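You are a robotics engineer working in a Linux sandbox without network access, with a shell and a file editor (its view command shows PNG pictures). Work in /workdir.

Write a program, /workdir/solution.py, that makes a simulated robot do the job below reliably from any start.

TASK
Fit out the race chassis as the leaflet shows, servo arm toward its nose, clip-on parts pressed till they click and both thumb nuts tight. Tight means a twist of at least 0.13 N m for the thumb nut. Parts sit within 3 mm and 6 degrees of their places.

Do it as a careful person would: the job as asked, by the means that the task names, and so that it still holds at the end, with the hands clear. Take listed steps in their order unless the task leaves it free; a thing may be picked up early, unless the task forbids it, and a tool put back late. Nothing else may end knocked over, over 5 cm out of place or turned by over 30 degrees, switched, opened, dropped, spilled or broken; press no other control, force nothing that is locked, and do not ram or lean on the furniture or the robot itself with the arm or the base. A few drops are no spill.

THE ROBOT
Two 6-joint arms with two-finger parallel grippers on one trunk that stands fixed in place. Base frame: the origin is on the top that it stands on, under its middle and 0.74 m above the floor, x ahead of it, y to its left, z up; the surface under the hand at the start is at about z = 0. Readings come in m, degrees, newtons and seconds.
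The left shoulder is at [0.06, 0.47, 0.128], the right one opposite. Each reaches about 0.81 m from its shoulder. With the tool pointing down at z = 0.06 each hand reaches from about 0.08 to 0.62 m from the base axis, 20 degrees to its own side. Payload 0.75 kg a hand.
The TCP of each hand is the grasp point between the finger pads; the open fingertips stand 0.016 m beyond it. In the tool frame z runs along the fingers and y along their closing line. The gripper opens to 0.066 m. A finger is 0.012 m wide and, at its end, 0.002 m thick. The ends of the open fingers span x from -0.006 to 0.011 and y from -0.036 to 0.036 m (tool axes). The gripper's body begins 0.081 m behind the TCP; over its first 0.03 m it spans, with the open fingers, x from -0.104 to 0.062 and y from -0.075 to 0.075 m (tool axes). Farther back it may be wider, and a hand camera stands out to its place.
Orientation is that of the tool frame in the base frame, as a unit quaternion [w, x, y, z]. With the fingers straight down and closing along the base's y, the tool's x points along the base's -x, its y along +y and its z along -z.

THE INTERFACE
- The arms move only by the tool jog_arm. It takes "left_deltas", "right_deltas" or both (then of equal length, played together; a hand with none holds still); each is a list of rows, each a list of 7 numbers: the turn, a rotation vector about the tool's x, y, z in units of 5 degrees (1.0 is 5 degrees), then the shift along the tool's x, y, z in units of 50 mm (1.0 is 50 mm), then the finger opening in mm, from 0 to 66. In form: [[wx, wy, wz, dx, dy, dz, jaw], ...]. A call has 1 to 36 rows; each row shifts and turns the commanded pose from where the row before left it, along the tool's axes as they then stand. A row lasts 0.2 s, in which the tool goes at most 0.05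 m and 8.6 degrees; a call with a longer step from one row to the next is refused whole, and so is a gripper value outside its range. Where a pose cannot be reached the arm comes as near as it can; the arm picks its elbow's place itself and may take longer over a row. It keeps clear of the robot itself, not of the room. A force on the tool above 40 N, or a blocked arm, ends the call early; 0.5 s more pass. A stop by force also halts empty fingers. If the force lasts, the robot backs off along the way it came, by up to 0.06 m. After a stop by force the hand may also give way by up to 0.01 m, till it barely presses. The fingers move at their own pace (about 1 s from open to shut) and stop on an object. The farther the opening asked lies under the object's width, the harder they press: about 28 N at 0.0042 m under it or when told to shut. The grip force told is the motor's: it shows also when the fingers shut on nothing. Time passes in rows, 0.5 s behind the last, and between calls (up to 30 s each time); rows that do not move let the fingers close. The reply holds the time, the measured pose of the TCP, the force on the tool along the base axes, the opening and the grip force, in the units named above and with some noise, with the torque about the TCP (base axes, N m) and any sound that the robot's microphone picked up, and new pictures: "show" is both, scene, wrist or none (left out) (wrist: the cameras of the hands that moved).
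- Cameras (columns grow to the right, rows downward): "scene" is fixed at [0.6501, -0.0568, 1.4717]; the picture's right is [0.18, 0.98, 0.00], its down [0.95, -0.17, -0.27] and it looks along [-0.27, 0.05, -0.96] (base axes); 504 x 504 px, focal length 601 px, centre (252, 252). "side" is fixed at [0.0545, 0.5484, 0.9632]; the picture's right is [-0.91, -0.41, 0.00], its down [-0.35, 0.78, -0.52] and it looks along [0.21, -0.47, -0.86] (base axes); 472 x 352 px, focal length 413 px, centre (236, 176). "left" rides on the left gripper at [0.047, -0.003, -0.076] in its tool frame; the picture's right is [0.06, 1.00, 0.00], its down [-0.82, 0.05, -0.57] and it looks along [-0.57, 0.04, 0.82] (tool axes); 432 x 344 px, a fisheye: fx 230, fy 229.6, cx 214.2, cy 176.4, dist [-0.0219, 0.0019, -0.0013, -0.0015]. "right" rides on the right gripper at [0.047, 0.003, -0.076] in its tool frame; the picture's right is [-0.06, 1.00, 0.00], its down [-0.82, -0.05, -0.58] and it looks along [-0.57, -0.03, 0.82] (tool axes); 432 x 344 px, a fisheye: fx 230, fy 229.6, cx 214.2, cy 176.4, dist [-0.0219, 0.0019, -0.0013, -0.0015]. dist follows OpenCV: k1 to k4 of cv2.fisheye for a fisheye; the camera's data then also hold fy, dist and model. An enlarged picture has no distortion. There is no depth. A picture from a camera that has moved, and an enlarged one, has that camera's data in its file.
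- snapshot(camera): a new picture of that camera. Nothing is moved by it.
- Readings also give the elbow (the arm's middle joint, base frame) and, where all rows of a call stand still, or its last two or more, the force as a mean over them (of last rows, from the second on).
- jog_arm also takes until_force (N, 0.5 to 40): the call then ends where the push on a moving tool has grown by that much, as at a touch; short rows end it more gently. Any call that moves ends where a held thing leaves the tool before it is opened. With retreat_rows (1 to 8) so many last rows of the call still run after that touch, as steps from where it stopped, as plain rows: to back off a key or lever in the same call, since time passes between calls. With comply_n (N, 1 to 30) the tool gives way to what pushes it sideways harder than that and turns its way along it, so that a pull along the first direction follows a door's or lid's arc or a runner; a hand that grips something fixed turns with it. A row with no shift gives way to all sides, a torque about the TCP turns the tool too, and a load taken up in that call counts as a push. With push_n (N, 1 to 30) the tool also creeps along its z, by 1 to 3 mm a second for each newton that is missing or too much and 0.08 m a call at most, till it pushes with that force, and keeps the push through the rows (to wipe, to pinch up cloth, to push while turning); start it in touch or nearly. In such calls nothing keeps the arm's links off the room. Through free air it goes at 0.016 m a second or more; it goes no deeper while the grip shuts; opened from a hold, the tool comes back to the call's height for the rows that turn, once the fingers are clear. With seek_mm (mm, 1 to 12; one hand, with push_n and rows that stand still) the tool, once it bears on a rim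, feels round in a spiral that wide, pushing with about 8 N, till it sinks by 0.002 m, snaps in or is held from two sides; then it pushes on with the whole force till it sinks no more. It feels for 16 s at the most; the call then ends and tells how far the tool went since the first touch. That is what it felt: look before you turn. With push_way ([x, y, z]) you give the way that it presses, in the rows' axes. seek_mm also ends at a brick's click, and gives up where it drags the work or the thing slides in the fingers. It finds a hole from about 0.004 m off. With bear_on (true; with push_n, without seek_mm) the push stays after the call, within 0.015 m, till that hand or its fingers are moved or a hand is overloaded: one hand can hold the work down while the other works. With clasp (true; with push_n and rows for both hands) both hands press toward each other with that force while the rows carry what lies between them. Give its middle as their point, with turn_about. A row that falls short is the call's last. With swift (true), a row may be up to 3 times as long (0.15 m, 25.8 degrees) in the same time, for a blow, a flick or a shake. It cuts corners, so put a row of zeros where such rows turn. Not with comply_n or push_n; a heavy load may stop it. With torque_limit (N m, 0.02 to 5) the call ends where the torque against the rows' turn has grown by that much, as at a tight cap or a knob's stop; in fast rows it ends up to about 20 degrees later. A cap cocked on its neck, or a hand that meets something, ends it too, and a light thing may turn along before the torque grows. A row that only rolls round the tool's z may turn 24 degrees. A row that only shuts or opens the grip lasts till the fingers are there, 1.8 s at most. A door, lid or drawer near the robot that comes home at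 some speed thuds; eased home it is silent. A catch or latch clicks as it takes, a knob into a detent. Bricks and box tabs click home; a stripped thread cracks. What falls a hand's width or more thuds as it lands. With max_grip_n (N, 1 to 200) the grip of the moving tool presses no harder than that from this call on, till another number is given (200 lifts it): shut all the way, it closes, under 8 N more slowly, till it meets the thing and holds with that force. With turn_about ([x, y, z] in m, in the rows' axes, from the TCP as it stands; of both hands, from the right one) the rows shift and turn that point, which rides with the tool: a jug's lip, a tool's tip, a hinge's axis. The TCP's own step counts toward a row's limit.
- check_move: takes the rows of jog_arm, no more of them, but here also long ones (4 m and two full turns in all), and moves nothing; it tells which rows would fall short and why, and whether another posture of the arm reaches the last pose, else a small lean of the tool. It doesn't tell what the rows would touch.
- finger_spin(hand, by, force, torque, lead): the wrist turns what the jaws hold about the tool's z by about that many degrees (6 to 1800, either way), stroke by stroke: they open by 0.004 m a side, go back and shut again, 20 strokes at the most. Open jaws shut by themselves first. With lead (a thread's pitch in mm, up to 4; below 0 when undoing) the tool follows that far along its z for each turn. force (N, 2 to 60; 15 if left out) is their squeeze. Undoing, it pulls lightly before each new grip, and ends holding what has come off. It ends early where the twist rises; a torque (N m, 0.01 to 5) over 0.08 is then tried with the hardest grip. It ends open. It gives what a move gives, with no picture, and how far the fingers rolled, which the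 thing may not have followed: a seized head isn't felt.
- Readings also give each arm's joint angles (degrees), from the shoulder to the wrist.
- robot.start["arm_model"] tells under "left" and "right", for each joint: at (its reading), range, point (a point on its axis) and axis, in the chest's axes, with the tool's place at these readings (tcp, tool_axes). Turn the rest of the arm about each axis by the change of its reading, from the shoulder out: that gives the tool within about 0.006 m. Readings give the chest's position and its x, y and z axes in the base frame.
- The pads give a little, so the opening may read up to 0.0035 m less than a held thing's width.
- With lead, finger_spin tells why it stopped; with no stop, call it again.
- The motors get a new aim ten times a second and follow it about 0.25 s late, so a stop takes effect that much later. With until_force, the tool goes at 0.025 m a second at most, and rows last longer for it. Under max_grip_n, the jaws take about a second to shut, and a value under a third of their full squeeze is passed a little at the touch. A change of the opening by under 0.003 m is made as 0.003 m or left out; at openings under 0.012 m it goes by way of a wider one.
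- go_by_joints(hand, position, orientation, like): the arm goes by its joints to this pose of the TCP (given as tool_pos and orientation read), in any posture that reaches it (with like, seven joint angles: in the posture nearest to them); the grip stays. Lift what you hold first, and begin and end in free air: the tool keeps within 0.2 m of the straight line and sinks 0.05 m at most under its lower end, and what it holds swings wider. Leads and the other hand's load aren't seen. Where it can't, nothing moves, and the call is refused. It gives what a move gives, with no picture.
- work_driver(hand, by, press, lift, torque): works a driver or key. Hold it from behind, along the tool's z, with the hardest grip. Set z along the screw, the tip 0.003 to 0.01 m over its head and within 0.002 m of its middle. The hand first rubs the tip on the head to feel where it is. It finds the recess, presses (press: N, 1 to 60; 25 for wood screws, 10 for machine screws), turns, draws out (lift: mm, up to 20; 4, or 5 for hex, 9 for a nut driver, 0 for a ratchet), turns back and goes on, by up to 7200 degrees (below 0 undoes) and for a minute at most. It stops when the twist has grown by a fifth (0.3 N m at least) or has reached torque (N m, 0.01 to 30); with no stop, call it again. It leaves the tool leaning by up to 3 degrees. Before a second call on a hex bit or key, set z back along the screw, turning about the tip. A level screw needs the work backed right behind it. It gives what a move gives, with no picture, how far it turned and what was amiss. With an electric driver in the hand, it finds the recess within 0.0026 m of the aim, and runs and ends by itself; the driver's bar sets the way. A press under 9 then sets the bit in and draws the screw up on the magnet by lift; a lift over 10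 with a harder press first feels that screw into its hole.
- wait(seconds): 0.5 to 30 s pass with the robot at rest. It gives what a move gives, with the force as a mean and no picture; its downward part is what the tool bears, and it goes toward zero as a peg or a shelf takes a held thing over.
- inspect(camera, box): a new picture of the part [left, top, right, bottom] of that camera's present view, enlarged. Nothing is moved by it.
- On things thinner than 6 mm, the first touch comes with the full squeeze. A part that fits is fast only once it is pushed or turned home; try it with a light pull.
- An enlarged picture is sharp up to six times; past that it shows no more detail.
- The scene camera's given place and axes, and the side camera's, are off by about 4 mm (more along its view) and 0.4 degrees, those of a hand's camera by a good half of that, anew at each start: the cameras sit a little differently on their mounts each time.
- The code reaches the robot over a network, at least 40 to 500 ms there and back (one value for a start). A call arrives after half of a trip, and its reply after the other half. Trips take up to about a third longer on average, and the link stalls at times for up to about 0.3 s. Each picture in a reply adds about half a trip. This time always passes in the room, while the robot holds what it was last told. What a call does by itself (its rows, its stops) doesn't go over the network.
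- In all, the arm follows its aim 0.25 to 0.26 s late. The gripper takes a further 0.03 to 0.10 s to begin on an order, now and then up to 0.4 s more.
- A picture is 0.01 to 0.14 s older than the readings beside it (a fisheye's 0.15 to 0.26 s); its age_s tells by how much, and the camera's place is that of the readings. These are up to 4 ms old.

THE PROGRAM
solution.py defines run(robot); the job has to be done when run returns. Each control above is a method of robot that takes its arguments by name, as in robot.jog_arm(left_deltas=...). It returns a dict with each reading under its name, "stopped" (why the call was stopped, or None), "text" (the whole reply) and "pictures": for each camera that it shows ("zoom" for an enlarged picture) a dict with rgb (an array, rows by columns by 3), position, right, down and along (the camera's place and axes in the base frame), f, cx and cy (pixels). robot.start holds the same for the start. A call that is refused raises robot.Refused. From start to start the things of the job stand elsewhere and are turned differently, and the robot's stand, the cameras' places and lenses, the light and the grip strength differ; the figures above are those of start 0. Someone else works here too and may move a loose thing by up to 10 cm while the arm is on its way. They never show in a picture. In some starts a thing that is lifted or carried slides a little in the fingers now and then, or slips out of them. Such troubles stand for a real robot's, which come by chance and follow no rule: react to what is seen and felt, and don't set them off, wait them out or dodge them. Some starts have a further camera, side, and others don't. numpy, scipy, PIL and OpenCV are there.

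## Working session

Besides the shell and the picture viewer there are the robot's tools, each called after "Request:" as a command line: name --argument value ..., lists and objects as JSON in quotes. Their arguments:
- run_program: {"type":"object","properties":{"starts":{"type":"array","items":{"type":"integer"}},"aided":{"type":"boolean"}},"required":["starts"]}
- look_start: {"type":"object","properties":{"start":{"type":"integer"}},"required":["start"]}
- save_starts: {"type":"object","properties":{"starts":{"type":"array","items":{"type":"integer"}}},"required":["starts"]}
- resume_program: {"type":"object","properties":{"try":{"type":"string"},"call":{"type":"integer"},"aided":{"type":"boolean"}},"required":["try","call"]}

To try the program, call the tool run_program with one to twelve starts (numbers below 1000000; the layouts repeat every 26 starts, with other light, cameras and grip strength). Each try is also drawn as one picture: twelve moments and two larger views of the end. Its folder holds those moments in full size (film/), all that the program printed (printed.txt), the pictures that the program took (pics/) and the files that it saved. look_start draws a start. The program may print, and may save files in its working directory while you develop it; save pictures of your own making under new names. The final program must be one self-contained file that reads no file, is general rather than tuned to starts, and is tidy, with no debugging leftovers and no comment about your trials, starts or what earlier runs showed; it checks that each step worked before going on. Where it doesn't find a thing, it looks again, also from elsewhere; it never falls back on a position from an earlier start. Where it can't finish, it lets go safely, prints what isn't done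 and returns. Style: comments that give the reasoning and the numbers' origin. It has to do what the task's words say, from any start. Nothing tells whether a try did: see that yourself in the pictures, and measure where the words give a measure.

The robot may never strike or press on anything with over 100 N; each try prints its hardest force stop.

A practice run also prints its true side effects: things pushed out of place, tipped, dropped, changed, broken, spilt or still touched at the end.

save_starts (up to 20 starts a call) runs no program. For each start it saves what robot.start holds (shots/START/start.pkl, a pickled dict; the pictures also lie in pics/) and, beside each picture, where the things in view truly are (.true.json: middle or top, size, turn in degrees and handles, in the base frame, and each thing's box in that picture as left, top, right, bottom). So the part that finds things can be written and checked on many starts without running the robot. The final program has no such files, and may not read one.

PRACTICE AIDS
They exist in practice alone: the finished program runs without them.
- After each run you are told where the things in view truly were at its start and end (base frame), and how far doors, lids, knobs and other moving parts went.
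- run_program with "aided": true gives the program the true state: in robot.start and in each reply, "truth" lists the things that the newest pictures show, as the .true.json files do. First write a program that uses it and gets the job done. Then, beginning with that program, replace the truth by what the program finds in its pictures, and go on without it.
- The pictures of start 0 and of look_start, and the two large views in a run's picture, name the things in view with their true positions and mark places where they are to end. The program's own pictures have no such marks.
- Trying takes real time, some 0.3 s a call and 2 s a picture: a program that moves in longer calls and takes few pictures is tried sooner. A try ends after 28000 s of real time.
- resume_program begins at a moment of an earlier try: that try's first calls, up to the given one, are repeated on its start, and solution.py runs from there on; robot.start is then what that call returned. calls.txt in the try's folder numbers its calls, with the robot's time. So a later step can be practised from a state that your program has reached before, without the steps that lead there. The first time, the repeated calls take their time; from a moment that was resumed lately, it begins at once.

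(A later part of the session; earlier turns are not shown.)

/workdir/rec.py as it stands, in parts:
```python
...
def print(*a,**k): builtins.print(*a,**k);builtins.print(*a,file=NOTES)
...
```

```bash
cd /workdir && cat src/h_parts.py && cat src/f_arm.py
```

```text
# ----------------------------------------------------------------------------
# The parts, their seats, and the ways to hold them
# ----------------------------------------------------------------------------

# The point between the pads, 3 mm behind the fingertips, about which a grasp leans.
PAD = np.array([0, 0, 13.0])
CUBE_TURNS = sorted((pose(R.round()) for R in Rotation.create_group('O').as_matrix()),
                    key=lambda T: (-T[2, 2], -T[0, 0]))


def leaning(T, leans=range(-175, 181, 5)):
    """The tool's poses with its pads at T, at each lean about their closing line."""
    return [T @ turn(Y * lean) @ shift(*-PAD) for lean in leans]


def grips(headings, width, heights, at=(0, 0), dislike=0.0, frail=False):
    """Grasps with the pads at these heights, best first. At heading 0 they close along the part's y.

    frail: the fingertips have to go right down to the table, and catch a mere point.
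    """
    return [(T, width, dislike + 0.4 * rank, frail)
            for heading in headings for flip in (0, 180) for rank, z in enumerate(heights)
            for T in leaning(shift(*at, z) @ upright(heading + flip))]


def by_faces(height):
    """The pads on top and underside: this gets a part that lies on its side out of a tight spot."""
    return [(T, height, 2, False) for heading in (0, 180) for roll in (90, -90)
            for T in leaning(shift(z=height / 2) @ upright(heading) @ turn(X * roll))]


def from_below(headings, width, height):
    """The pads near the underside: a flat part that lies upside down leaves no room for the others."""
    return [(T, width, 1, False) for heading in headings for flip in (0, 180)
            for T in leaning(shift(z=height) @ upright(heading + flip), range(120, 241, 5))]


def tipped(degrees, ways, repeats):
    """Attitudes tipped in so many ways, less those that a part's symmetry makes alike."""
    return [turn(apply(turn(Z * 360 * k / ways), X) * degrees) for k in range(max(1, ways // repeats))]


class Part:
    """One part of the kit, and what is known of its whereabouts.

    patch: its colour, the area (mm2) that it covers as seen from above, and the colour's share of it.
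    seat, turns: its place on the chassis, and how often it fits there in a full turn.
    entry: how far above its seat it is clear of what guides it.
    holds: the grasps, each a pose of the tool in the part's frame, a width, a dislike and a frailty.
    repeats: how often it looks the same in a full turn, if that differs from turns.
    clear: the share of its edges that must be found for it to count as seen.
    """

    def __init__(self, name, pieces, patch, seat, turns, entry, holds,
                 clips=False, repeats=None, clear=0.5):
        self.name, self.shape, self.entry, self.clips = name, Shape(pieces), entry, clips
        (self.colour, self.area, self.share), self.clear, self.repeats = patch, clear, repeats or turns
        self.seats = [shift(*seat) @ turn(Z * 360 * k / turns) for k in range(turns)]
        self.T, self.seat, self.last_seen, self.seen_by = None, None, None, set()
        self.dropped, self.silent_tries = False, 0
        # The clips click at 4 to 18 N. A nut's thread takes it 5 mm above its seat.
        # The wing would turn between the pads under more than a touch.
        self.forces = (2, 6, 10, 13, 16) if clips else {'nut': (2,), 'wing': (2, 4)}.get(name, (2, 7))
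        self.rest, self.hides_seat = 5 if name == 'nut' else 0, name == 'wing'

        # Flat, leaning on a board's edge, and on its side; each with its step for the search.
        self.sides = tipped(90, 4, self.repeats)
        self.attitudes = [([pose()], 2.5), (tipped(20, 8, self.repeats), 4), (self.sides, 4)]
        # After a fall it may lie any way.
        self.tumbled = [(tipped(180, 1, 1), 2.5)] + [(tipped(degrees, 8, self.repeats), 4)
                                                     for degrees in (45, 160, 68, 135, 112)]
        if name == 'nut':
            self.attitudes.insert(2, self.tumbled.pop(1))
        if name == 'motor':
            self.attitudes = self.attitudes[:1]
            self.tumbled = [([turn(Y * degrees), turn(Y * -degrees)], 3) for degrees in (20, 45, 90, 68)]
        # What is round may spin between the pads.
        self.spins = {'servo arm': steps(16, 8), 'nut': steps(9, 4.5)}.get(name, [0])

        self.grasps, self.widths, self.dislikes, self.frail = map(np.array, zip(*holds))
        self._fits = {}

    def twins(self):
        """The turns that leave its bounding box nearly as it is, less those that change nothing."""
        size, middle = np.ptp(self.shape.corners, axis=0), shift(*self.shape.middle)
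        alike = [turn(X * 90 * k) for k in range(4)] if self.name == 'motor' else [
            turn(Z * 90 * k) for k in range(4) if k * self.repeats % 4 == 0]
        twins = []
        for T in CUBE_TURNS:
            if (length(np.abs(apply(T, size)) - size) < 5
                    and not any(np.allclose(T, twin @ same) for twin in twins for same in alike)):
                twins.append(T)
        return [middle @ T @ inv(middle) for T in twins]

    def is_at(self, T):
        """Notes the part's pose. The motor's roll about its axis can't be seen, and counts as none."""
        if self.name == 'motor':
            T = T @ shift(z=18) @ turn(X * math.degrees(math.atan2(-T[2, 1], T[2, 2]))) @ shift(z=-18)
        self.T = T

    def fits_fingers(self, k):
        """Whether the hand meets the part with its fingertips alone in this grasp."""
        if k not in self._fits:
            points = apply(self.grasps[k], hand_points(self.widths[k] + 2))
            self._fits[k] = self.shape.distance(points).min() > 0.3
        return self._fits[k]


def kit():
    """The parts in the leaflet's order. The pads hold each above the walls that its seat has."""
    # On its side the servo arm rests on its lever, which slopes by 12 degrees to a point 3 mm up.
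    along_lever = [hold for s in (1, -1) for hold in grips([12 * s], 31.5, [9], (-1.8 * s, 7.6), 2, True)]
    # The wing is held by its rear wall; by a rib it would hang the more askew, the farther out.
    by_ribs = [hold for x in (44.5, -44.5, 75.5, -75.5)
               for hold in grips([90], 3, [19], (x, -22), abs(x) / 12)]
    all_round = range(0, 180, 15)
    nuts = [Part('nut', nut_pieces(), ('green', 300, 0.9), (x, 0, 28.2), 6, 12,
                 grips(all_round, 18.6, [7, 9]) + by_faces(13) + from_below(all_round, 18.6, 4.5),
                 repeats=16, clear=0.36) for x in (-60, 60)]
    return [
        Part('speed controller', controller_pieces(), ('grey', 2300, 0.3), (29, 68, 0), 2, 6,
             grips([0], 40, [12, 16]) + grips([90], 37, [12, 16])),
        Part('receiver', receiver_pieces(), ('green', 820, 0.8), (-29, 68, 0), 1, 6,
             grips([0], 34, [11.5]) + grips([90], 24, [11.5])
             + from_below([0], 34, 6) + from_below([90], 24, 6)),
        Part('servo', servo_pieces(), ('grey', 1750, 0.7), (0, 112, 0), 1, 12,
             grips([0], 20, [21, 27, 32]) + grips([90], 40, [17], dislike=3)),
        Part('fan', fan_pieces(), ('grey', 1350, 0.9), (29, 68, 18.6), 4, 3,
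             grips([0, 90], 30, [8, 9.5]) + grips([0, 90], 30, [6], dislike=2) + from_below([0, 90], 30, 2.5),
             clips=True),
        Part('cover', cover_pieces(), ('blue', 2100, 0.9), (-29, 68, 0.5), 2, 17,
             grips([0], 47.7, [11, 15]) + grips([90], 37.7, [11, 15]), clips=True),
        Part('servo arm', servo_arm_pieces(), ('red', 380, 0.9), (10, 112, 39.2), 1, 5,
             grips([90, 75, 105], 16, [6.5, 9]) + along_lever + by_faces(13.1), clips=True, clear=0.47),
        Part('motor', motor_pieces(), ('grey', 3000, 0.6), (0, -61.85, 0), 1, 12, grips([0], 36, [17.5, 20])),
        Part('heat sink', heat_sink_pieces(), ('purple', 1500, 0.8), (0, -61.85, 11), 2, 22,
             grips([0], 44, [19, 25]) + grips([90], 28, [25], dislike=3), clips=True),
        Part('battery', battery_pieces(), ('red', 4800, 0.35), (0, 0, 0), 1, 8,
             grips([0], 47, [16, 19, 21.5]) + by_faces(24.8)),
        Part('brace', brace_pieces(), ('grey', 4000, 0.9), (0, 0, 24.8), 2, 15.5,
             grips([0], 13.5, [9.5, 11.5]) + grips([90], 43.2, [9.5], dislike=3) + from_below([0], 18, 1)),
        *nuts,
        Part('wing', wing_pieces(), ('yellow', 8500, 0.5), (0, -175.8, 58.6), 1, 12,
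             grips([0], 2.6, [18], (0, -39.3)) + by_ribs),
        Part('clamp', clamp_pieces(), ('blue', 880, 0.8), (0, -175.8, 61.5), 2, 10,
             grips([90], 52, [7, 10]) + grips([0], 16, [8], dislike=3) + by_faces(14), clips=True),
    ]


@functools.cache
def hand_points(jaw):
    """Points on the fingers and on the gripper's body (the task's figures), in the tool frame."""
    points = []
    for finger in finger_pieces(jaw):
        low, high = finger.corners[:4], finger.corners[4:]
        for t in np.linspace(0, 1, 9 if low[0, 2] > 0 else 3):
            corners = low + t * (high - low)
            points += [corners, (corners + np.roll(corners, 1, 0)) / 2]
    points.append([(x, y * (jaw / 2 + 0.6), 16) for x in (-6, 6) for y in (-1, 1)])
    points.append([(x, y, z) for x in (-104, -60, -20, 20, 62) for y in (-75, -38, 0, 38, 75)
                   for z in (-81, -111)])
    points.append([(x, y, -64) for x in (35, 62) for y in (-15, 15)])
    return np.concatenate(points)


def clearance(points, things):
    """The least distance of points from things: pairs of shape and pose."""
    least = 99.0
    for shape, T in things:
        local = apply(inv(T), points)
        local = local[np.linalg.norm(local - shape.middle, axis=1) < shape.radius + 10]
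        if len(local):
            least = min(least, shape.distance(local).min())
    return least
# ----------------------------------------------------------------------------
# The arms
# ----------------------------------------------------------------------------

# Lengths of the links, from robot.start["arm_model"].
UPPER_ARM, FOREARM, WRIST = np.array([59.55, 0, 300]), 300.0, 199.8
# The joints' ranges less a margin. The elbow keeps 25 degrees away from full stretch, because
# nearer to it the robot follows its rows badly.
JOINTS_LOW = np.array([-165, -98, 36, -110, 8, -168])
JOINTS_HIGH = np.array([165, 66, 170, 110, 122, 168])
# Torque for each degree that a joint trails its aim (N m), from pressing on the table.
JOINT_STIFFNESS = np.radians([43, 265, 227, 10.4, 37, 10.4])
# The widest opening and the fingertips' place, as the task gives them.
OPEN = 66.0
TIP = np.array([0, 0, 16.0])
# At this height of the TCP a held part passes 20 mm over the chassis' rear tower.
TRAVEL_HEIGHT = 170.0


class Stopped(Exception):
    """A move ended before its last row."""


def upright(yaw):
    """The tool's turn with the fingers straight down; at yaw 0 the camera is on the robot's side."""
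    return turn(Z * yaw) @ turn(Y * 180)


class Arm:
    """One arm. Its readings differ from the true joints by offsets that are found by sight."""

    def __init__(self, robot, name, sounds):
        self.robot, self.name, self.side = robot, name, -1 if name == 'left' else 1
        start = robot.start
        self.shoulder = 1000 * np.add(start['arm_model'][name]['point'][1], start['chest position'])
        self.offsets = np.zeros(6)
        self.lens = start['pictures'][name]
        self.mount = inv(self.read_pose(start)) @ camera_pose(self.lens)
        self.told_mount = self.mount.copy()
        self.take_in(start)
        self.aim, self.jaw, self.in_step = self.reading.copy(), OPEN, False
        self.trim, self.sounds = np.zeros((2, 6)), sounds

    # Kinematics

    def chain(self, q):
        """The tool's pose, and a point on each joint's axis with the axis itself."""
        T, points, axes = shift(*self.shoulder), [], []
        spin = Z * self.side
        links = [(0, 0, 0), (0, 0, 0), UPPER_ARM, (0, 0, FOREARM), (0, 0, 0), (0, 0, 0)]
        for link, axis, degrees in zip(links, [spin, Y, Y, spin, Y, spin], q):
            T = T @ shift(*link) @ turn(axis * degrees)
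            points.append(T[:3, 3])
            axes.append(T[:3, :3] @ axis)
        return T @ shift(z=WRIST), np.array(points), np.array(axes)

    def place(self, q):
        return self.chain(q)[0]

    def rates(self, q, point=(0, 0, 0)):
        """Turn and shift of a point of the tool for one degree of each joint."""
        T, points, axes = self.chain(q)
        return np.c_[axes, np.cross(axes, apply(T, point) - points) * math.radians(1)].T

    def solve(self, T, slack=0.0):
        """The joints, elbow up, that give this pose; None if it is out of reach."""
        x, y, z = apply(T, (0, 0, -WRIST)) - self.shoulder
        reach, upper = math.hypot(x, y, z), length(UPPER_ARM)
        bend = (reach ** 2 - upper ** 2 - FOREARM ** 2) / (2 * upper * FOREARM)
        # With the wrist right over the shoulder, the waist could stand any way.
        if abs(bend) >= 1 or math.hypot(x, y) < 60 - 3 * slack:
            return None
        kink = math.degrees(math.atan2(UPPER_ARM[0], UPPER_ARM[2]))
        rise = math.acos((reach ** 2 + upper ** 2 - FOREARM ** 2) / (2 * reach * upper))
        waist = math.degrees(math.atan2(y, x))
        shoulder = math.degrees(math.atan2(math.hypot(x, y), z) - rise) - kink
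        elbow = math.degrees(math.acos(bend)) + kink
        W = inv(turn(Z * waist) @ turn(Y * (shoulder + elbow))) @ T
        roll, pitch, twist = np.degrees([math.atan2(W[1, 2], W[0, 2]), math.acos(min(W[2, 2], 1)),
                                         math.atan2(W[2, 1], -W[2, 0])])
        q = np.array([waist * self.side, shoulder, elbow, roll * self.side, pitch, twist * self.side])
        return q if (q > JOINTS_LOW - slack).all() and (q < JOINTS_HIGH + slack).all() else None

    # Readings

    def read_pose(self, reply):
        w, x, y, z = reply[self.name + '_orientation']
        return pose(Rotation.from_quat([x, y, z, w]).as_matrix(),
                    np.multiply(reply[self.name + '_tool_pos'], 1000))

    def take_in(self, reply):
        # The joints are told to 0.1 degree only; the tool's pose gives the next digit.
        q = np.delete(reply[self.name + '_joint angles'], 2)
        J = self.rates(q) / 0.04
        error = gap(self.read_pose(reply), self.place(q)) / 0.04
        self.reading = q + np.linalg.solve(J.T @ J + np.eye(6) / 0.04 ** 2, J.T @ error)
        self.width = 1000 * reply[self.name + '_gripper_width']
        self.squeeze = reply[self.name + '_grip_force']
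        self.reply = reply  # DEBUG

    @property
    def joints(self):
        return self.reading + self.offsets

    @property
    def tool(self):
        return self.place(self.joints)

    @property
    def eye(self):
        return self.tool @ self.mount

    # Sight

    def zoom(self, point, size):
        """An enlarged picture of about size mm round a point."""
        lens, local = self.lens, apply(inv(self.eye), point)
        off_axis = math.radians(angle(local, Z))
        off_axis *= np.polyval([*lens['dist'][::-1], 1], off_axis ** 2)
        pixel = (lens['cx'], lens['cy']) + lens['f'] * off_axis * unit(local[:2])
        height, width = lens['rgb'].shape[:2]
        # Enlarging by over six times shows nothing more.
        half = np.clip(lens['f'] * math.atan2(size / 2, length(local)), width / 12, height / 2)
        pixel = np.clip(pixel, half, (width - half, height - half))
        reply = self.robot.inspect(camera=self.name, box=[int(v) for v in (*pixel - half, *pixel + half)])
        return Picture(reply['pictures']['zoom'], self.eye)

    def viewpoint(self, point, distance, yaw, slant):
        """The tool pose that shows a point in the clear, just ahead of the open fingers.

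        The line of sight runs slant degrees from straight down, toward the heading yaw.
        """
        sight = turn(Y * -16)[:3, 2]
        T = upright(yaw) @ turn(Y * (16 - slant))
        return shift(*(point - apply(T, self.mount[:3, 3] + sight * distance))) @ T

    # Moves

    def call(self, control, **arguments):
        reply = getattr(self.robot, control)(**arguments)
        self.take_in(reply)
        self.sounds += re.findall('snap|pop', reply.get('heard') or '')
        return reply

    def idle_aim(self):
        """The aim at which the joints carry the arm and no more; at any other, they creep."""
        return self.reading + self.lead(self.joints).mean(0)

    def lose_step(self, why):
        """After a stop the robot holds the arm where it is, and counts further rows from there."""
        self.aim, self.in_step = self.idle_aim(), False
        raise Stopped(why)

    def set_aim(self, aim):
        """A short step by the joints. It is more exact than a row, and rows add up from it."""
        T = self.place(aim)
        x, y, z, w = Rotation.from_matrix(T[:3, :3]).as_quat()
        try:
            reply = self.call('go_by_joints', hand=self.name, position=(T[:3, 3] / 1000).tolist(),
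                              orientation=[float(v) for v in (w, x, y, z)],
                              like=np.insert(aim, 2, 0).tolist())
        except self.robot.Refused:
            return self.play([aim], hold=1)
        self.aim, self.in_step = aim, True
        if reply['stopped']:
            self.lose_step(reply['stopped'])

    def play(self, aims, jaw=None, hold=0, **options):
        """Leads the aim through these joint readings; jog_arm takes 36 rows of 50 mm and 8.6 degrees."""
        self.jaw = self.jaw if jaw is None else float(np.clip(jaw, 0, OPEN))
        legs, q, T = [], self.aim, self.place(self.aim)
        pending = list(aims)
        pending += (pending[-1:] or [q]) * hold
        while pending:
            T_next = self.place(pending[0])
            step = inv(T) @ T_next
            if length(step[:3, 3]) > 49 or length(turn_of(step)) > 8.5:
                pending.insert(0, (q + pending[0]) / 2)
                continue
            q, T = pending.pop(0), T_next
            legs.append((q, [*(turn_of(step) / 5), *(step[:3, 3] / 50), self.jaw]))
        for first in range(0, len(legs), 36):
            batch = legs[first:first + 36]
            rows = [[float(v) for v in row] for _, row in batch]
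            reply = self.call('jog_arm', **{self.name + '_deltas': rows}, **options)
            self.aim = batch[-1][0].copy()
            if reply['stopped'] or 'out of reach' in reply['text']:
                self.lose_step(reply['stopped'] or 'out of reach')

    def lead(self, q):
        """How far the aim has to lie from joints that are falling (row 0) or rising (row 1).

        Measured by rocking each joint: the shoulder's sag and friction grow with the reach.
        """
        reach = length(apply(self.place(q), (0, 0, -WRIST))[:2] - self.shoulder[:2])
        sag = np.array([0, 0.06 - 0.0031 * reach, -0.3, 0, 0, 0])
        friction = np.array([0.15, 0.35 + 0.0019 * reach, 0.38, 0.15, 0.19, 0.1])
        return np.array([sag - friction, sag + friction]) + self.trim

    def aim_for(self, q, q_before):
        """The aim that brings the joints from q_before to q against their friction."""
        rising = (1 + np.clip((q - q_before) / 0.05, -1, 1)) / 2
        low, high = self.lead(q)
        return q - self.offsets + low + (high - low) * rising

    def learn_lead(self, asked):
        """Notes how far each joint that was asked to move, in free air, trails its aim."""
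        surplus = self.aim - self.reading - self.lead(self.joints)
        if self.reading[2] < JOINTS_LOW[2] + 2:
            return
        if np.abs(surplus).min(0).max() > 2:
            # That is more than friction: the robot's command isn't what it is taken to be.
            self.lose_step('the arm fell behind')
        surplus = np.clip(surplus, -0.6, 0.6)
        for j in np.flatnonzero(np.abs(asked) > 0.05):
            k = int(asked[j] > 0)
            self.trim[k, j] += 0.4 * surplus[k, j]
            self.trim[1 - k, j] += 0.15 * surplus[k, j]

    def follow(self, path, jaw=None, hold=1, free=True):
        """Leads the true joints along a path; free: the tool is sure to touch nothing."""
        path = [self.joints] + path
        # The way that each joint goes is judged over the last few rows.
        aims = [self.aim_for(q, path[max(0, k - 3)]) for k, q in enumerate(path[1:])]
        # The robot may leave out steps of under half a degree; a brief roll makes it take them.
        self.play(aims[:-1] + [aims[-1] + (0, 0, 0, 0, 0, 1.2), aims[-1]], jaw, hold)
        if free:
            self.learn_lead(path[-1] - path[max(0, len(path) - 5)])

    def line(self, T, start=None, pace=12.0):
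        """Joints along the straight line to T, at most pace mm or half as many degrees apart."""
        start = self.tool if start is None else start
        step = gap(T, start)
        count = math.ceil(max(length(step[3:]), 2 * length(step[:3]), 0.1) / pace)
        path = [self.solve(nudge(start, step * k / count, start[:3, 3]), slack=10)
                for k in range(1, count + 1)]
        if any(q is None for q in path):
            raise Stopped('out of reach')
        return path

    def glide(self, T, pace=12.0, jaw=None, hold=1, free=True):
        """Moves the tool along a straight line to T."""
        self.follow(self.line(T, pace=pace), jaw, hold, free)

    def settle(self, T, point=TIP, within=0.5, tries=8):
        """Works off what friction has left of the way to T, judged at a point of the tool."""
        trim = self.trim.copy()
        for _ in range(tries):
            error = gap(T, self.tool, point)
            if length(error[3:5]) < within and abs(error[5]) < 2.5 * within and length(error[:3]) < 0.7:
                return
            if length(error[3:]) > 8 or length(error[:3]) > 4:
                self.glide(T)
            else:
                q, before = self.line(T)[-1], self.joints
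                self.set_aim(self.aim_for(q, before))
                self.learn_lead(q - before)
        if length(gap(T, self.tool, point)[3:]) > 2:
            # Something is in the way, and what seemed to be friction was contact.
            self.trim = trim

    def raised(self, T, height, pivot=(0, 0, 0), elbow=0):
        """T lifted to this height; where the elbow would have to stretch, the tool leans outward."""
        T = shift(z=max(0.0, height - T[2, 3])) @ T
        axis = np.cross(unit((T[:3, 3] - self.shoulder) * (1, 1, 0)), Z)
        for lean in itertools.chain(range(0, 50, 2), range(-2, -30, -2)):
            leaning = nudge(T, np.r_[axis * lean, 0, 0, 0], apply(T, pivot))
            q = self.solve(leaning)
            if q is not None and q[2] > elbow:
                return leaning
        raise Stopped('out of reach')

    def lift(self, height):
        self.glide(self.raised(self.tool, self.tool[2, 3] + height), pace=6, free=False)

    def standing(self, tip, roll):
        """The tool as upright as the reach allows, its tips at a point and its last joint at roll."""
        bearing = math.degrees(math.atan2(*(tip - self.shoulder)[1::-1]))
        for lean in range(50):
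            T = shift(*tip) @ upright(bearing) @ turn(Y * -lean) @ shift(*-TIP)
            if self.solve(T) is not None:
                return T @ turn(Z * roll)
        return shift(*tip)

    def sweep(self, T, height):
        """Joints that lead across to above T, at about this height."""
        start = self.joints
        way = self.solve(self.raised(T, height)) - start
        # Degrees a row for each joint; the move starts and ends gently, so that no load is flung.
        count = math.ceil(np.abs(way / (3, 3, 4, 5, 5, 7)).max()) + 2
        path = [start + way * (1 - math.cos(math.pi * k / count)) / 2 for k in range(1, count + 1)]
        # Joints that turn evenly may let the tool dip on the way.
        return [q if self.place(q)[2, 3] > height - 10
                else self.solve(self.raised(self.place(q), height - 10)) for q in path]

    def travel(self, T, jaw=None, height=TRAVEL_HEIGHT):
        """Goes up to a safe height, across, and straight down to T."""
        if self.tool[2, 3] < height - 10:
            self.glide(self.raised(self.tool, height), pace=20, hold=0, free=False)
        if not self.in_step:
            self.ease()
        self.follow(self.sweep(T, height), jaw, hold=2)
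        if T[2, 3] < height - 0.1:
            self.glide(T, pace=15, hold=2)

    def yield_to(self, q, force, point):
        """How far the joints give when a point of the tool presses with this force (N, base axes)."""
        torque = self.rates(q, point)[3:].T @ force / math.radians(1) / 1000
        return torque / JOINT_STIFFNESS

    def sinking_aim(self, q):
        """The aim at which a tool that comes from above stops at these joints."""
        return self.aim_for(q, self.solve(shift(z=4) @ self.place(q), slack=20))

    def press(self, T, force, point, pace=3.0):
        """Moves on to T, and there builds up a downward force at a point of the tool.

        The aims allow for each joint's give, so that the push has no sideways part.
        """
        path = [self.joints] + self.line(T, pace=pace)
        aims = [self.aim_for(q, path[0]) for q in path[1:]]
        aims[-1] = self.sinking_aim(path[-1])
        give, count = self.yield_to(path[-1], -Z * force, point), math.ceil(force / 4)
        self.play(aims + [aims[-1] + give * (k + 1) / count for k in range(count)], hold=1)

    def ease(self, bearing=False):
        """Takes the load off the joints, so that the hand neither creeps nor springs when it lets go.

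        bearing: their friction still leans downward, since a slight pull would undo a clip.
        """
        self.set_aim(self.sinking_aim(self.joints) if bearing else self.idle_aim())

    def roll(self, to, **options):
        """Turns the last joint alone, in one call; upward is clockwise from above."""
        twists = np.linspace(self.aim[5], to * self.side - self.offsets[5], 37)[1:]
        self.play([np.r_[self.aim[:5], twist] for twist in twists], **options)

    def set_jaw(self, jaw, limit=200):
        self.play([self.aim], jaw, hold=2, max_grip_n=limit)
```

```bash
cd /workdir && cat > sheet.py <<'EOF'
import sys,glob,cv2,numpy as np,os
run,a,b=sys.argv[1],int(sys.argv[2]),int(sys.argv[3]);cols=int(sys.argv[4]) if len(sys.argv)>4 else 8;s=int(sys.argv[5]) if len(sys.argv)>5 else 160
fs=sorted(((int(os.path.basename(f).split('_')[0]),f) for f in glob.glob(f'runs/{run}/pics/*.png')))
ims=[]
for n,f in fs:
    if a<=n<=b:
        im=cv2.resize(cv2.imread(f),(s,s),interpolation=cv2.INTER_AREA)[::-1,::-1].copy();cv2.putText(im,str(n),(3,16),0,0.55,(0,255,255),2);ims.append(im)
while len(ims)%cols: ims.append(np.zeros((s,s,3),np.uint8))
cv2.imwrite('pics/m.png',np.vstack([np.hstack(ims[i:i+cols]) for i in range(0,len(ims),cols)]))
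print(len(ims))
EOF
python sheet.py 056_start145 330 520 9 140; cp pics/m.png pics/m1.png; python sheet.py 056_start148 790 993 9 140
```

```text
54
36
```

View /workdir/pics/m1.png

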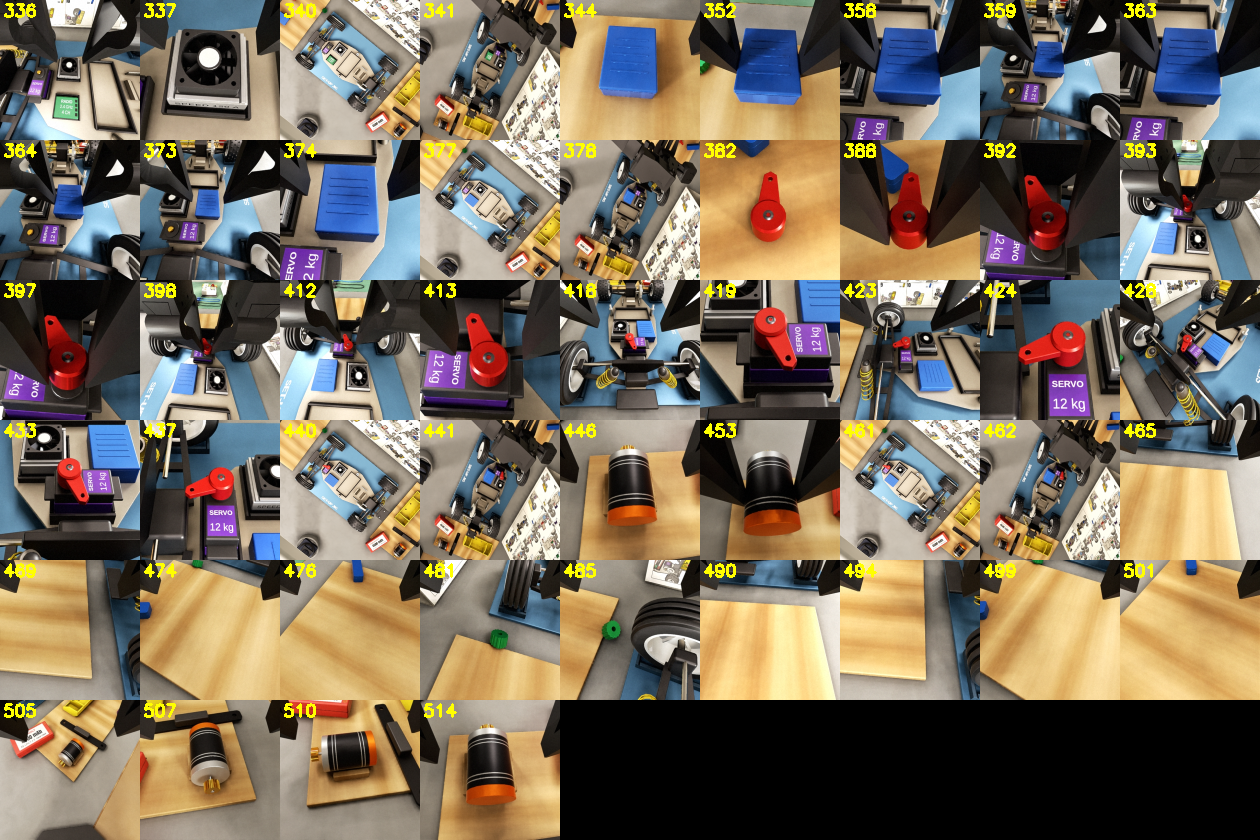

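View /workdir/pics/m.png

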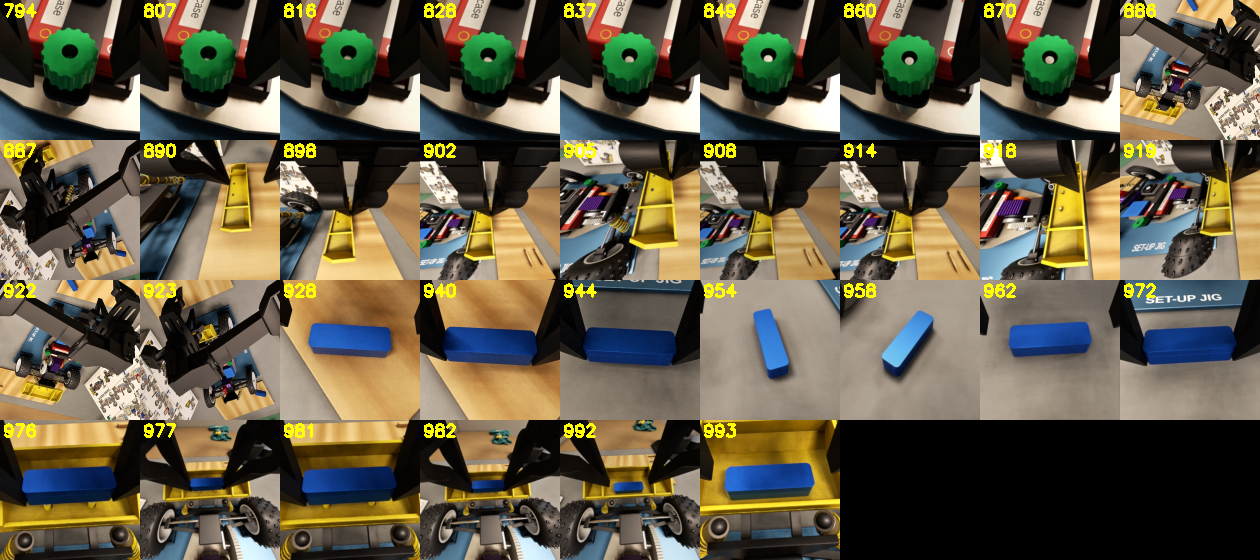

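```bash
cd /workdir && python sheet.py 056_start145 388 413 4 320 && sed -n 383,415p runs/056_start145/calls.txt && cat runs/056_start145/pics/397_zoom.json && grep -n "def servo_arm_pieces" -A16 src/c_models.py
```

```text
8
383 725.0 s jog_arm
384 725.1 s inspect
385 726.2 s jog_arm
386 729.6 s jog_arm
387 731.0 s jog_arm
388 731.0 s inspect
389 732.1 s jog_arm
390 737.0 s jog_arm
391 738.4 s jog_arm
392 738.5 s inspect
393 741.4 s jog_arm
394 746.4 s jog_arm
395 746.5 s inspect
396 746.6 s inspect
397 748.6 s jog_arm
398 756.4 s jog_arm
399 757.2 s jog_arm
400 759.8 s jog_arm
401 759.9 s inspect
402 761.7 s jog_arm
403 763.7 s jog_arm
404 764.5 s go_by_joints
405 766.1 s jog_arm
406 768.1 s jog_arm
407 768.2 s inspect
408 770.5 s jog_arm
409 771.3 s go_by_joints
410 772.6 s jog_arm
411 774.6 s jog_arm
412 775.8 s jog_arm
413 783.6 s jog_arm
414 784.4 s jog_arm
415 784.4 s inspect
{"position": [0.3384, 0.1056, 0.1757], "right": [-0.9945, -0.1026, 0.0227], "down": [-0.0743, 0.8394, 0.5384], "along": [-0.0744, 0.5338, -0.8423], "f": 754.7, "cx": 240.8, "cy": 267.1, "age_s": 0.215}107:def servo_arm_pieces():
108-    lever = [(5.8, 0), (3.15, 21.85), (0, 24), (-3.15, 21.85), (-5.8, 0)]
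109-    return [rod(16, 0, 12.2, 'red', edges='sides low'), rod(16, 12.2, 13.1, 'red', tip=14),
110-            prism(lever, 7.2, 11, 'red'), mark(disc(2.7, (0, 19.6), 8), 11, 'any'),
111-            mark(disc(4.8, sides=12), 13.2, 'metal'), mark(disc(6.4, sides=16), 0, 'dark', facing=-1)]
112-
113-
114-def motor_pieces():
115-    def band(low, high, colour, diameter=36, edges='ends sides'):
116-        return rod(diameter, low, high, colour, (0, 18), 0, edges)
117-    rings = [band(x - 0.5, x + 0.5, 'any', 36.1, 'ends') for x in (-15.2, -12.1, 12.1, 15.2)]
118-    return [band(-26.1, -19.9, 'metal'), band(-19.9, 19.5, 'dark', edges='sides'),
119-            band(19.5, 26.3, 'orange'), band(-38.3, -30.9, 'brass', 13.6)] + rings
120-
121-
122-def heat_sink_pieces():
123-    pieces = []
```

View /workdir/pics/m.png

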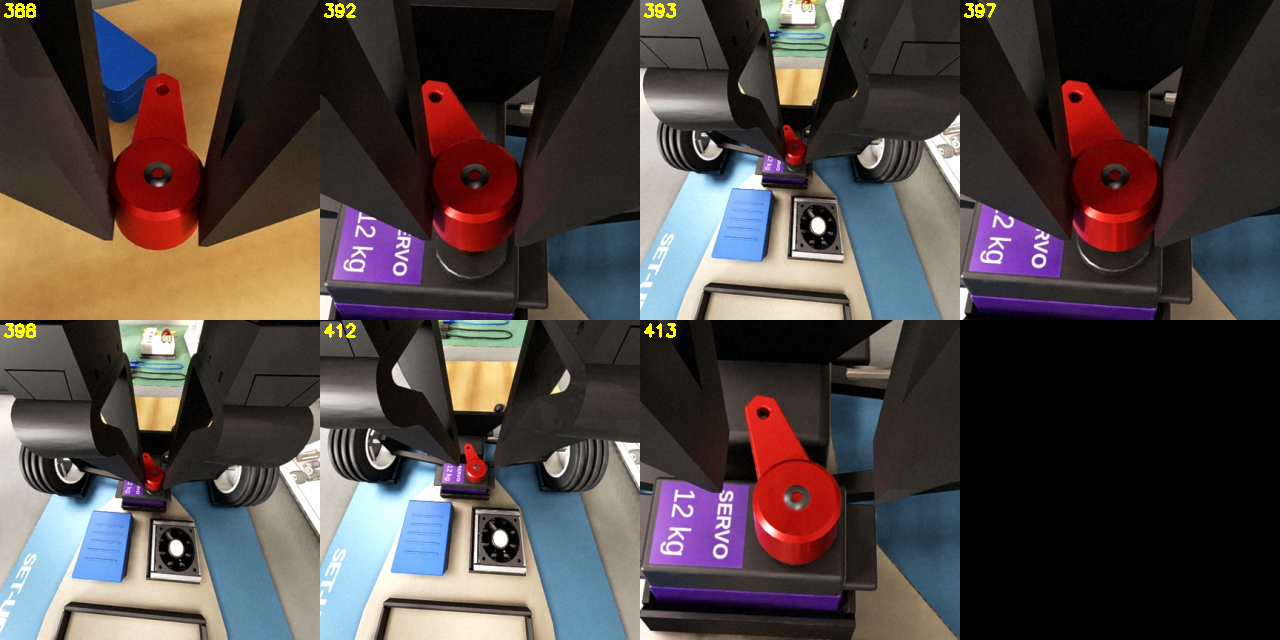

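```bash
cd /workdir && cat src/d_vision.py && cat dev.py | head -60
```

```text
# ----------------------------------------------------------------------------
# Fitting shapes to pictures
# ----------------------------------------------------------------------------

def camera_pose(data):
    """Where the robot tells that a picture's camera is; its x is right and its y down."""
    axes = np.c_[data['right'], data['down'], data['along']]
    return pose(Rotation.from_matrix(axes).as_matrix(), np.multiply(data['position'], 1000))


class Picture:
    """An enlarged picture, and the pose of its camera in some working frame."""

    def __init__(self, data, frame):
        self.rgb, self.f, self.frame = data['rgb'], data['f'], frame
        self.centre = np.array([data['cx'], data['cy']]) - 0.5
        self.size = self.rgb.shape[1::-1]
        self._slopes, self._nearness = {}, {}

    def project(self, points):
        local = apply(inv(self.frame), points)
        return local[..., :2] / np.maximum(local[..., 2:], 1.0) * self.f + self.centre

    def ray(self, pixel):
        pixel = np.asarray(pixel, float)
        local = np.concatenate([(pixel - self.centre) / self.f, np.ones_like(pixel[..., :1])], -1)
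        return unit(local) @ self.frame[:3, :3].T

    def holds(self, pixels, margin=3):
        return ((pixels >= margin) & (pixels < np.subtract(self.size, margin + 1))).all(-1)

    def overhead(self, middle, size, grain):
        """The picture as if its camera looked straight down: size mm round a point, grain mm a pixel."""
        eye, count = self.frame[:3, 3], int(size / grain)
        centre = count / 2 + (eye - middle)[:2] * (1, -1) / grain
        plan = Picture({'rgb': np.empty((count, count, 3)), 'f': (eye[2] - middle[2]) / grain,
                        'cx': centre[0], 'cy': centre[1]}, shift(*eye) @ turn(X * 180))
        pixels = self.project(eye + 100 * plan.ray(np.stack(np.meshgrid(range(count), range(count)), -1)))
        plan.rgb = sample(self.rgb, np.clip(pixels, 0, np.subtract(self.size, 1)))
        return plan

    def on_level(self, pixels, height):
        """The points at this height that the pixels show."""
        eye, ray = self.frame[:3, 3], self.ray(pixels)
        return eye + ray * (height - eye[2]) / np.minimum(ray[..., 2:], -0.05)

    def slopes(self, blur):
        """Colour slopes to the right and downward, in grey levels for a whole step."""
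        if blur not in self._slopes:
            smooth = cv2.GaussianBlur(self.rgb.astype(np.float32), (0, 0), blur)
            gain = math.hypot(blur, 0.8) * math.sqrt(2 * math.pi) / 8
            self._slopes[blur] = [cv2.Sobel(smooth, cv2.CV_32F, dx, 1 - dx, scale=gain)
                                  for dx in (1, 0)]
        return self._slopes[blur]

    def nearness(self, kind, scale):
        """For 16 ways of leaving a face of this kind: how near each pixel is to such an edge.

        The maps are shrunk by scale, and an edge counts for about three of their pixels.
        """
        if (kind, scale) not in self._nearness:
            small = cv2.resize(self.rgb.astype(np.float32), None, None, 1 / scale, 1 / scale, cv2.INTER_AREA)
            right, down = (cv2.Sobel(small, cv2.CV_32F, dx, 1 - dx, scale=0.25) for dx in (1, 0))
            maps = []
            for a in np.arange(16) * np.pi / 8:
                nx, ny = math.cos(a), math.sin(a)
                rise, skew = right * nx + down * ny, right * ny - down * nx
                size = np.maximum((rise ** 2).mean(2) - 3 * (skew ** 2).mean(2), 0)
                size *= np.where(rise @ LEAVING[kind] < 0, 0.03, 1)
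                strength = size / (size + 22 ** 2)
                spread = [cv2.dilate(strength, np.ones((n, n))) * w for n, w in [(1, 1), (3, 0.85), (5, 0.5)]]
                maps.append(np.pad(np.max(spread, 0), 1))
            self._nearness[kind, scale] = np.array(maps)
        return self._nearness[kind, scale]


def sample(image, pixels):
    pixels = pixels.astype(np.float32)
    return cv2.remap(image, pixels[..., 0], pixels[..., 1], cv2.INTER_LINEAR)


def visible_edges(shape, T, picture, others=(), stride=1):
    """Indices of the edge samples that the picture should show; others: (shape, pose) in the way."""
    eye = apply(inv(T), picture.frame[:3, 3])
    which = np.arange(0, len(shape.point), stride)
    place, _, _, faces = shape.edge_points(eye, which)
    keep = faces & picture.holds(picture.project(apply(T, place)))
    which, place = which[keep], place[keep]
    keep = ~shape.hides(eye, place + unit(eye - place) * 0.3)
    for other, at in others:
        to_other = inv(at) @ T
        keep[keep] = ~other.hides(apply(to_other, eye), apply(to_other, place[keep]), grow=0.6)
    return which[keep]


def project_edges(shape, T, picture, which):
    """Each sample's pixel, its outward normal there, whether it is on an outline, and its rates.

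    Rates: pixels across the edge for each degree of turn about the middle and each mm of shift.
    """
    place, across, outline, _ = shape.edge_points(apply(inv(T), picture.frame[:3, 3]), which)
    place, across = apply(T, place), across @ T[:3, :3].T
    pixel = picture.project(place)
    along = unit(picture.project(place + 0.1 * shape.along[which] @ T[:3, :3].T) - pixel)
    normal = along[:, ::-1] * (1, -1)
    outward = ((picture.project(place + 0.1 * across) - pixel) * normal).sum(1)
    push = across * (np.abs(outward) / 0.1)[:, None]
    rates = np.c_[np.cross(place - apply(T, shape.middle), push) * math.radians(1), push]
    return pixel, normal * np.where(outward < 0, -1, 1)[:, None], outline, rates


class Edges:
    """The edges that a picture shows within reach (pixels) of a shape's edge samples."""

    def __init__(self, shape, T, picture, which, reach, drift=(0, 0)):
        self.pixel, self.normal, self.outline, self.rates = project_edges(shape, T, picture, which)
        self.pixel += drift
        self.share, self.tells = shape.share[which], shape.tells[which]

        blur = 0.8 if reach < 7 else 1.4 if reach < 16 else 2.2
        step = blur / 0.8 * 0.75
        offsets = np.arange(-math.ceil(reach / step) - 1, math.ceil(reach / step) + 2) * step
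        line = self.pixel[:, None] + offsets[:, None] * self.normal[:, None]
        right, down = (sample(s, line) for s in picture.slopes(blur))
        nx, ny = self.normal[:, 0, None, None], self.normal[:, 1, None, None]
        rise, skew = right * nx + down * ny, right * ny - down * nx
        # Steps that run more than 30 degrees off the edge's own way belong to something else.
        size = np.sqrt(np.maximum((rise ** 2).mean(2) - 3 * (skew ** 2).mean(2), 0))
        wanted = np.array([LEAVING[c] for c in shape.colour[which]])
        wanted *= (self.outline | shape.is_mark[which])[:, None]
        size *= np.where((rise * wanted[:, None]).sum(2) < 0, 0.25, 1)
        before, size, after = size[:, :-2], size[:, 1:-1], size[:, 2:]
        peak = (size > before) & (size >= after) & picture.holds(line[:, 1:-1], 2)
        bend = np.minimum(before + after - 2 * size, -1e-6)
        self.offset = offsets[1:-1] + np.clip((before - after) / (2 * bend), -1, 1) * step
        # Grain stays under 5 grey levels; from about 30 on a step is surely an edge.
        self.strength = peak * size ** 2 / (size ** 2 + 18 ** 2) * (size > 4)
        self.strength *= np.sqrt(size / np.maximum(size.max(1, keepdims=True), 1))

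    def match(self, moved, spread):
        """Each sample's likely offset and its weight, were the samples moved so far."""
        near = self.strength * np.exp(-0.5 * ((self.offset - moved[:, None]) / spread) ** 2)
        total = near.sum(1)
        return (near * self.offset).sum(1) / (total + 1e-9), self.share * total / (total + 0.1)


# A pose, how well the edges pin it down, the share of so many samples that found an edge, and
# how many more of the telling ones did than by chance.
Fit = collections.namedtuple('Fit', 'T information support count told')
# A shape in a wrong pose finds about this share of its edges among other things; a right one 0.5 to 0.9.
CHANCE = 0.3


def fit(shape, T, pictures, reach, doubt, others=(), stride=1, least=2.5):
    """Moves a shape from T onto the edges in the pictures, looking ever less far (reach, pixels).

    doubt: how far off T may be (3 turns, 3 shifts). Views from different postures disagree
    by up to 1.5 mm, so each of several pictures may also drift sideways by itself.
    """
    prior, unknowns = T, 6 + 2 * len(pictures)
    drift_mm = 0.5 if len(pictures) > 1 else 1e-3
    drift_doubt = [drift_mm * p.f / length(apply(T, shape.middle) - p.frame[:3, 3]) for p in pictures]
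    stiffness = np.diag(np.r_[doubt, np.repeat(drift_doubt, 2)] ** -2.0)
    drifts = np.zeros((len(pictures), 2))
    while True:
        sets = []
        for k, picture in enumerate(pictures):
            which = visible_edges(shape, T, picture, others, stride)
            if len(which):
                edges = Edges(shape, T, picture, which, reach, drifts[k])
                sets.append((edges, np.c_[edges.rates, np.kron(np.eye(len(pictures))[k], edges.normal)]))
        if not sets:
            return Fit(T, np.zeros((6, 6)), 0.0, 0, 0.0)
        away, step = np.r_[gap(T, prior, shape.middle), drifts.ravel()], np.zeros(unknowns)
        for spread in np.geomspace(reach / 2, max(reach / 4.5, 0.7), 8):
            information, pull = np.zeros((unknowns, unknowns)), np.zeros(unknowns)
            for edges, rates in sets:
                offset, weight = edges.match(rates @ step, spread)
                # Neighbouring samples err alike, so each counts as if it were 3 spreads off.
                weighted = rates.T * weight * stride / (3 * spread) ** 2
                information += weighted @ rates
                pull += weighted @ offset
            step = np.linalg.solve(information + stiffness, pull - stiffness @ away)
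        T = nudge(T, step[:6], apply(T, shape.middle))
        drifts += step[6:].reshape(-1, 2)
        if reach <= least:
            found, share, tells = np.hstack([(edges.match(rates @ step, 0.8)[1], edges.share, edges.tells)
                                             for edges, rates in sets])
            return Fit(T, information[:6, :6], found.sum() / share.sum(), share.sum() * stride,
                       (found - CHANCE * share) @ tells * stride)
        reach = max(least, reach * 0.6)


def search(shape, poses, shifts, pictures, coarse, others=(), stride=2, keep=4):
    """Tries every pose with every shift; returns the best few that differ, with their scores.

    coarse: the size of a pixel (mm) at which the pictures are compared.
    """
    found = []
    for T in poses:
        total, count = np.zeros(len(shifts)), 1e-9
        for picture in pictures:
            which = visible_edges(shape, T, picture, others, stride)
            if len(which) < 5:
                continue
            pixel, normal, outline, _ = project_edges(shape, T, picture, which)
            middle = apply(T, shape.middle)
            local = apply(inv(picture.frame), middle)
            scale = max(1, round(2 * coarse * picture.f / local[2]) / 2)
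            # A shift moves the outline as a whole and makes it grow or shrink.
            grown = local[2] / apply(inv(picture.frame), middle + shifts)[:, 2]
            spokes = pixel - picture.project(middle)
            at = picture.project(middle + shifts) + spokes[:, None] * grown[:, None]
            at = ((at + 0.5) / scale + 1).astype(int)
            way = np.round(np.arctan2(normal[:, 1], normal[:, 0]) * 8 / np.pi).astype(int) % 16
            kinds = np.where(outline | shape.is_mark[which], shape.colour[which], 'any')
            for kind in set(kinds):
                maps, those = picture.nearness(kind, scale), kinds == kind
                x, y = (np.clip(at[those, :, k], 0, maps.shape[2 - k] - 1) for k in (0, 1))
                total += shape.share[which[those]] @ maps[way[those, None], y, x]
            count += shape.share[which].sum()
        found.append((total.max() / count, shift(*shifts[total.argmax()]) @ T))
    best = []
    for score, T in sorted(found, key=lambda f: -f[0]):
        if len(best) < keep and all(shape.apart(T, U) > 3 * coarse for _, U in best):
            best.append((score, T))
    return best


def grid(*ranges):
    return np.array(list(itertools.product(*ranges)), float)


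def steps(reach, step):
    """The multiples of step from -reach to reach."""
    return np.arange(-math.floor(reach / step), math.floor(reach / step) + 1) * step


def slide(shape, T, picture, point, reach):
    """T, swung about the camera by up to reach pixels, so that its edges best meet the picture's."""
    which = visible_edges(shape, T, picture, stride=3)
    if not len(which):
        return T
    pixel, normal, outline, _ = project_edges(shape, T, picture, which)
    shifts = grid(steps(reach, 3), steps(reach, 3))
    right, down = (sample(s, pixel[:, None] + shifts) for s in picture.slopes(2.2))
    nx, ny = normal[:, 0, None, None], normal[:, 1, None, None]
    rise, skew = right * nx + down * ny, right * ny - down * nx
    size = np.maximum((rise ** 2).mean(2) - 3 * (skew ** 2).mean(2), 0)
    wanted = np.array([LEAVING[c] for c in shape.colour[which]]) * (outline | shape.is_mark[which])[:, None]
    size *= (rise * wanted[:, None]).sum(2) >= 0
    best = shifts[(shape.share[which] @ (size / (size + 30 ** 2))).argmax()]
    eye = picture.frame[:3, 3]
    a, b = unit(point - eye), picture.ray(picture.project(point) + best)
    return nudge(T, np.r_[unit(np.cross(a, b)) * angle(a, b), 0, 0, 0], eye)
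import pickle,glob,sys,json,time
import numpy as np, cv2
np.set_printoptions(precision=2,suppress=True,linewidth=200)
for _f in sorted(glob.glob('/workdir/src/*.py')): exec(compile(open(_f).read(),_f,'exec'))
from tools import montage
def frame_of(c): return pose(Rotation.from_matrix(np.c_[c['right'],c['down'],c['along']]).as_matrix(),np.array(c['position'])*1e3)
def tool_of(r,h):
    q=r[h+'_orientation'];return pose(Rotation.from_quat([q[1],q[2],q[3],q[0]]).as_matrix(),np.array(r[h+'_tool_pos'])*1e3)
def views(run,tag):
    L=pickle.load(open(f'/workdir/runs/{run}/log.pkl','rb'));out=[];last=L[0][1]
    for i,e in enumerate(L[1:],1):
        if 'clock' in e[3]: last=e[3]
        if e[0]=='inspect' and e[1]==tag:
            c=e[3]['pictures']['zoom'];p=Picture(c,frame_of(c));p.i=i;p.hand=e[2]['camera'];p.read=last;p.start=L[0][1];p.raw=p.frame.copy();out.append(p)
    return out
def draw(p,items,k=1.5,crop=None,text=''):
    im=cv2.resize(p.rgb[...,::-1],None,fx=k,fy=k,interpolation=cv2.INTER_CUBIC);allp=[]
    for it in items:
        shape,T=it[:2];others=it[2] if len(it)>2 else ()
        w=visible_edges(shape,T,p,others)
        if not len(w): continue
        e=Edges(shape,T,p,w,2.5);_,wt=e.match(np.zeros(len(w)),0.8);wt=wt/e.share
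        for u,g in zip(e.pixel,wt):
            cv2.circle(im,tuple(int(v) for v in np.round(((u+.5)*k-.5)*16)),12,(0,255,0) if g>.5 else (255,0,255),-1,cv2.LINE_AA,4)
        allp.append(e.pixel)
    if crop is not None and allp:
        a=np.concatenate(allp)*k;c=(a.min(0)+a.max(0))/2;r=(a.max(0)-a.min(0)).max()/2+crop
        im=cv2.getRectSubPix(im,(int(2*r),int(2*r)),tuple(np.round(c)))
    im=np.ascontiguousarray(im[::-1,::-1]);cv2.putText(im,f"{getattr(p,'i','')} {text}",(3,16),0,0.55,(0,0,255),2)
    return im
def bundle(build,par,free,obs,iters=4,reach=4,sigma=2.0,doubt=(5,5,5,20,20,20)):
    """obs: list of [picture,T,others]; refines par (dict) and the Ts."""
    par=dict(par);par0=dict(par)
    for it in range(iters):
        counts=[];orig=Shape.samples_on
        Shape.samples_on=staticmethod(lambda a,b,s:(counts.append(orig(a,b,s)),counts[-1])[1])
        S=build(par);V=[]
        for n in free:
            c=iter(counts);Shape.samples_on=staticmethod(lambda a,b,s:next(c))
            q=dict(par);q[n]+=0.02;V.append(build(q))
        Shape.samples_on=staticmethod(orig)
        n=len(free);H=np.eye(n)/sigma**2;g=np.array([par0[k]-par[k] for k in free])/sigma**2;sup=[];res=[]
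        for o in obs:
            p=o[0];oth=o[2] if len(o)>2 else ()
            f=fit(S,o[1],[p],reach,doubt,oth);o[1]=T=f.T;sup.append(f.support)
            w=visible_edges(S,T,p,oth);e=Edges(S,T,p,w,reach*1.5)
            off,wt=e.match(np.zeros(len(w)),max(0.7,reach/2.5*(1-it/iters)))
            eye=apply(inv(T),p.frame[:3,3])
            J=np.array([((p.project(apply(T,v.edge_points(eye,w)[0]))-e.pixel)*e.normal).sum(1)/0.02 for v in V]).T
            J[np.abs(J)>50]=0
            A=e.rates;Q=np.linalg.inv(A.T*wt@A+np.diag(1/np.square(doubt)));B=J.T*wt@A
            H+=J.T*wt@J-B@Q@B.T;g+=J.T*wt@off-B@Q@(A.T*wt@off);res.append(np.sqrt(wt@off**2/wt.sum()))
        d=np.linalg.solve(H,g)
        for k,v in zip(free,d): par[k]+=v
    sd=np.sqrt(np.diag(np.linalg.inv(H)))
    print('support %.2f min %.2f rms %.2f'%(np.mean(sup),np.min(sup),np.mean(res)),' '.join(f'{k}={par[k]:.2f}'+(f'(~{s:.1f})' if s>.25 else '') for k,s in zip(free,sd)))
    return par
def rectify(p,T,o,a,b,ra,rb,k=6,step=5):
    A,B=np.meshgrid(np.arange(ra[0]*k,ra[1]*k)/k,np.arange(rb[1]*k,rb[0]*k,-1)/k)
    Q=np.array(o)+A[...,None]*a+B[...,None]*b
```

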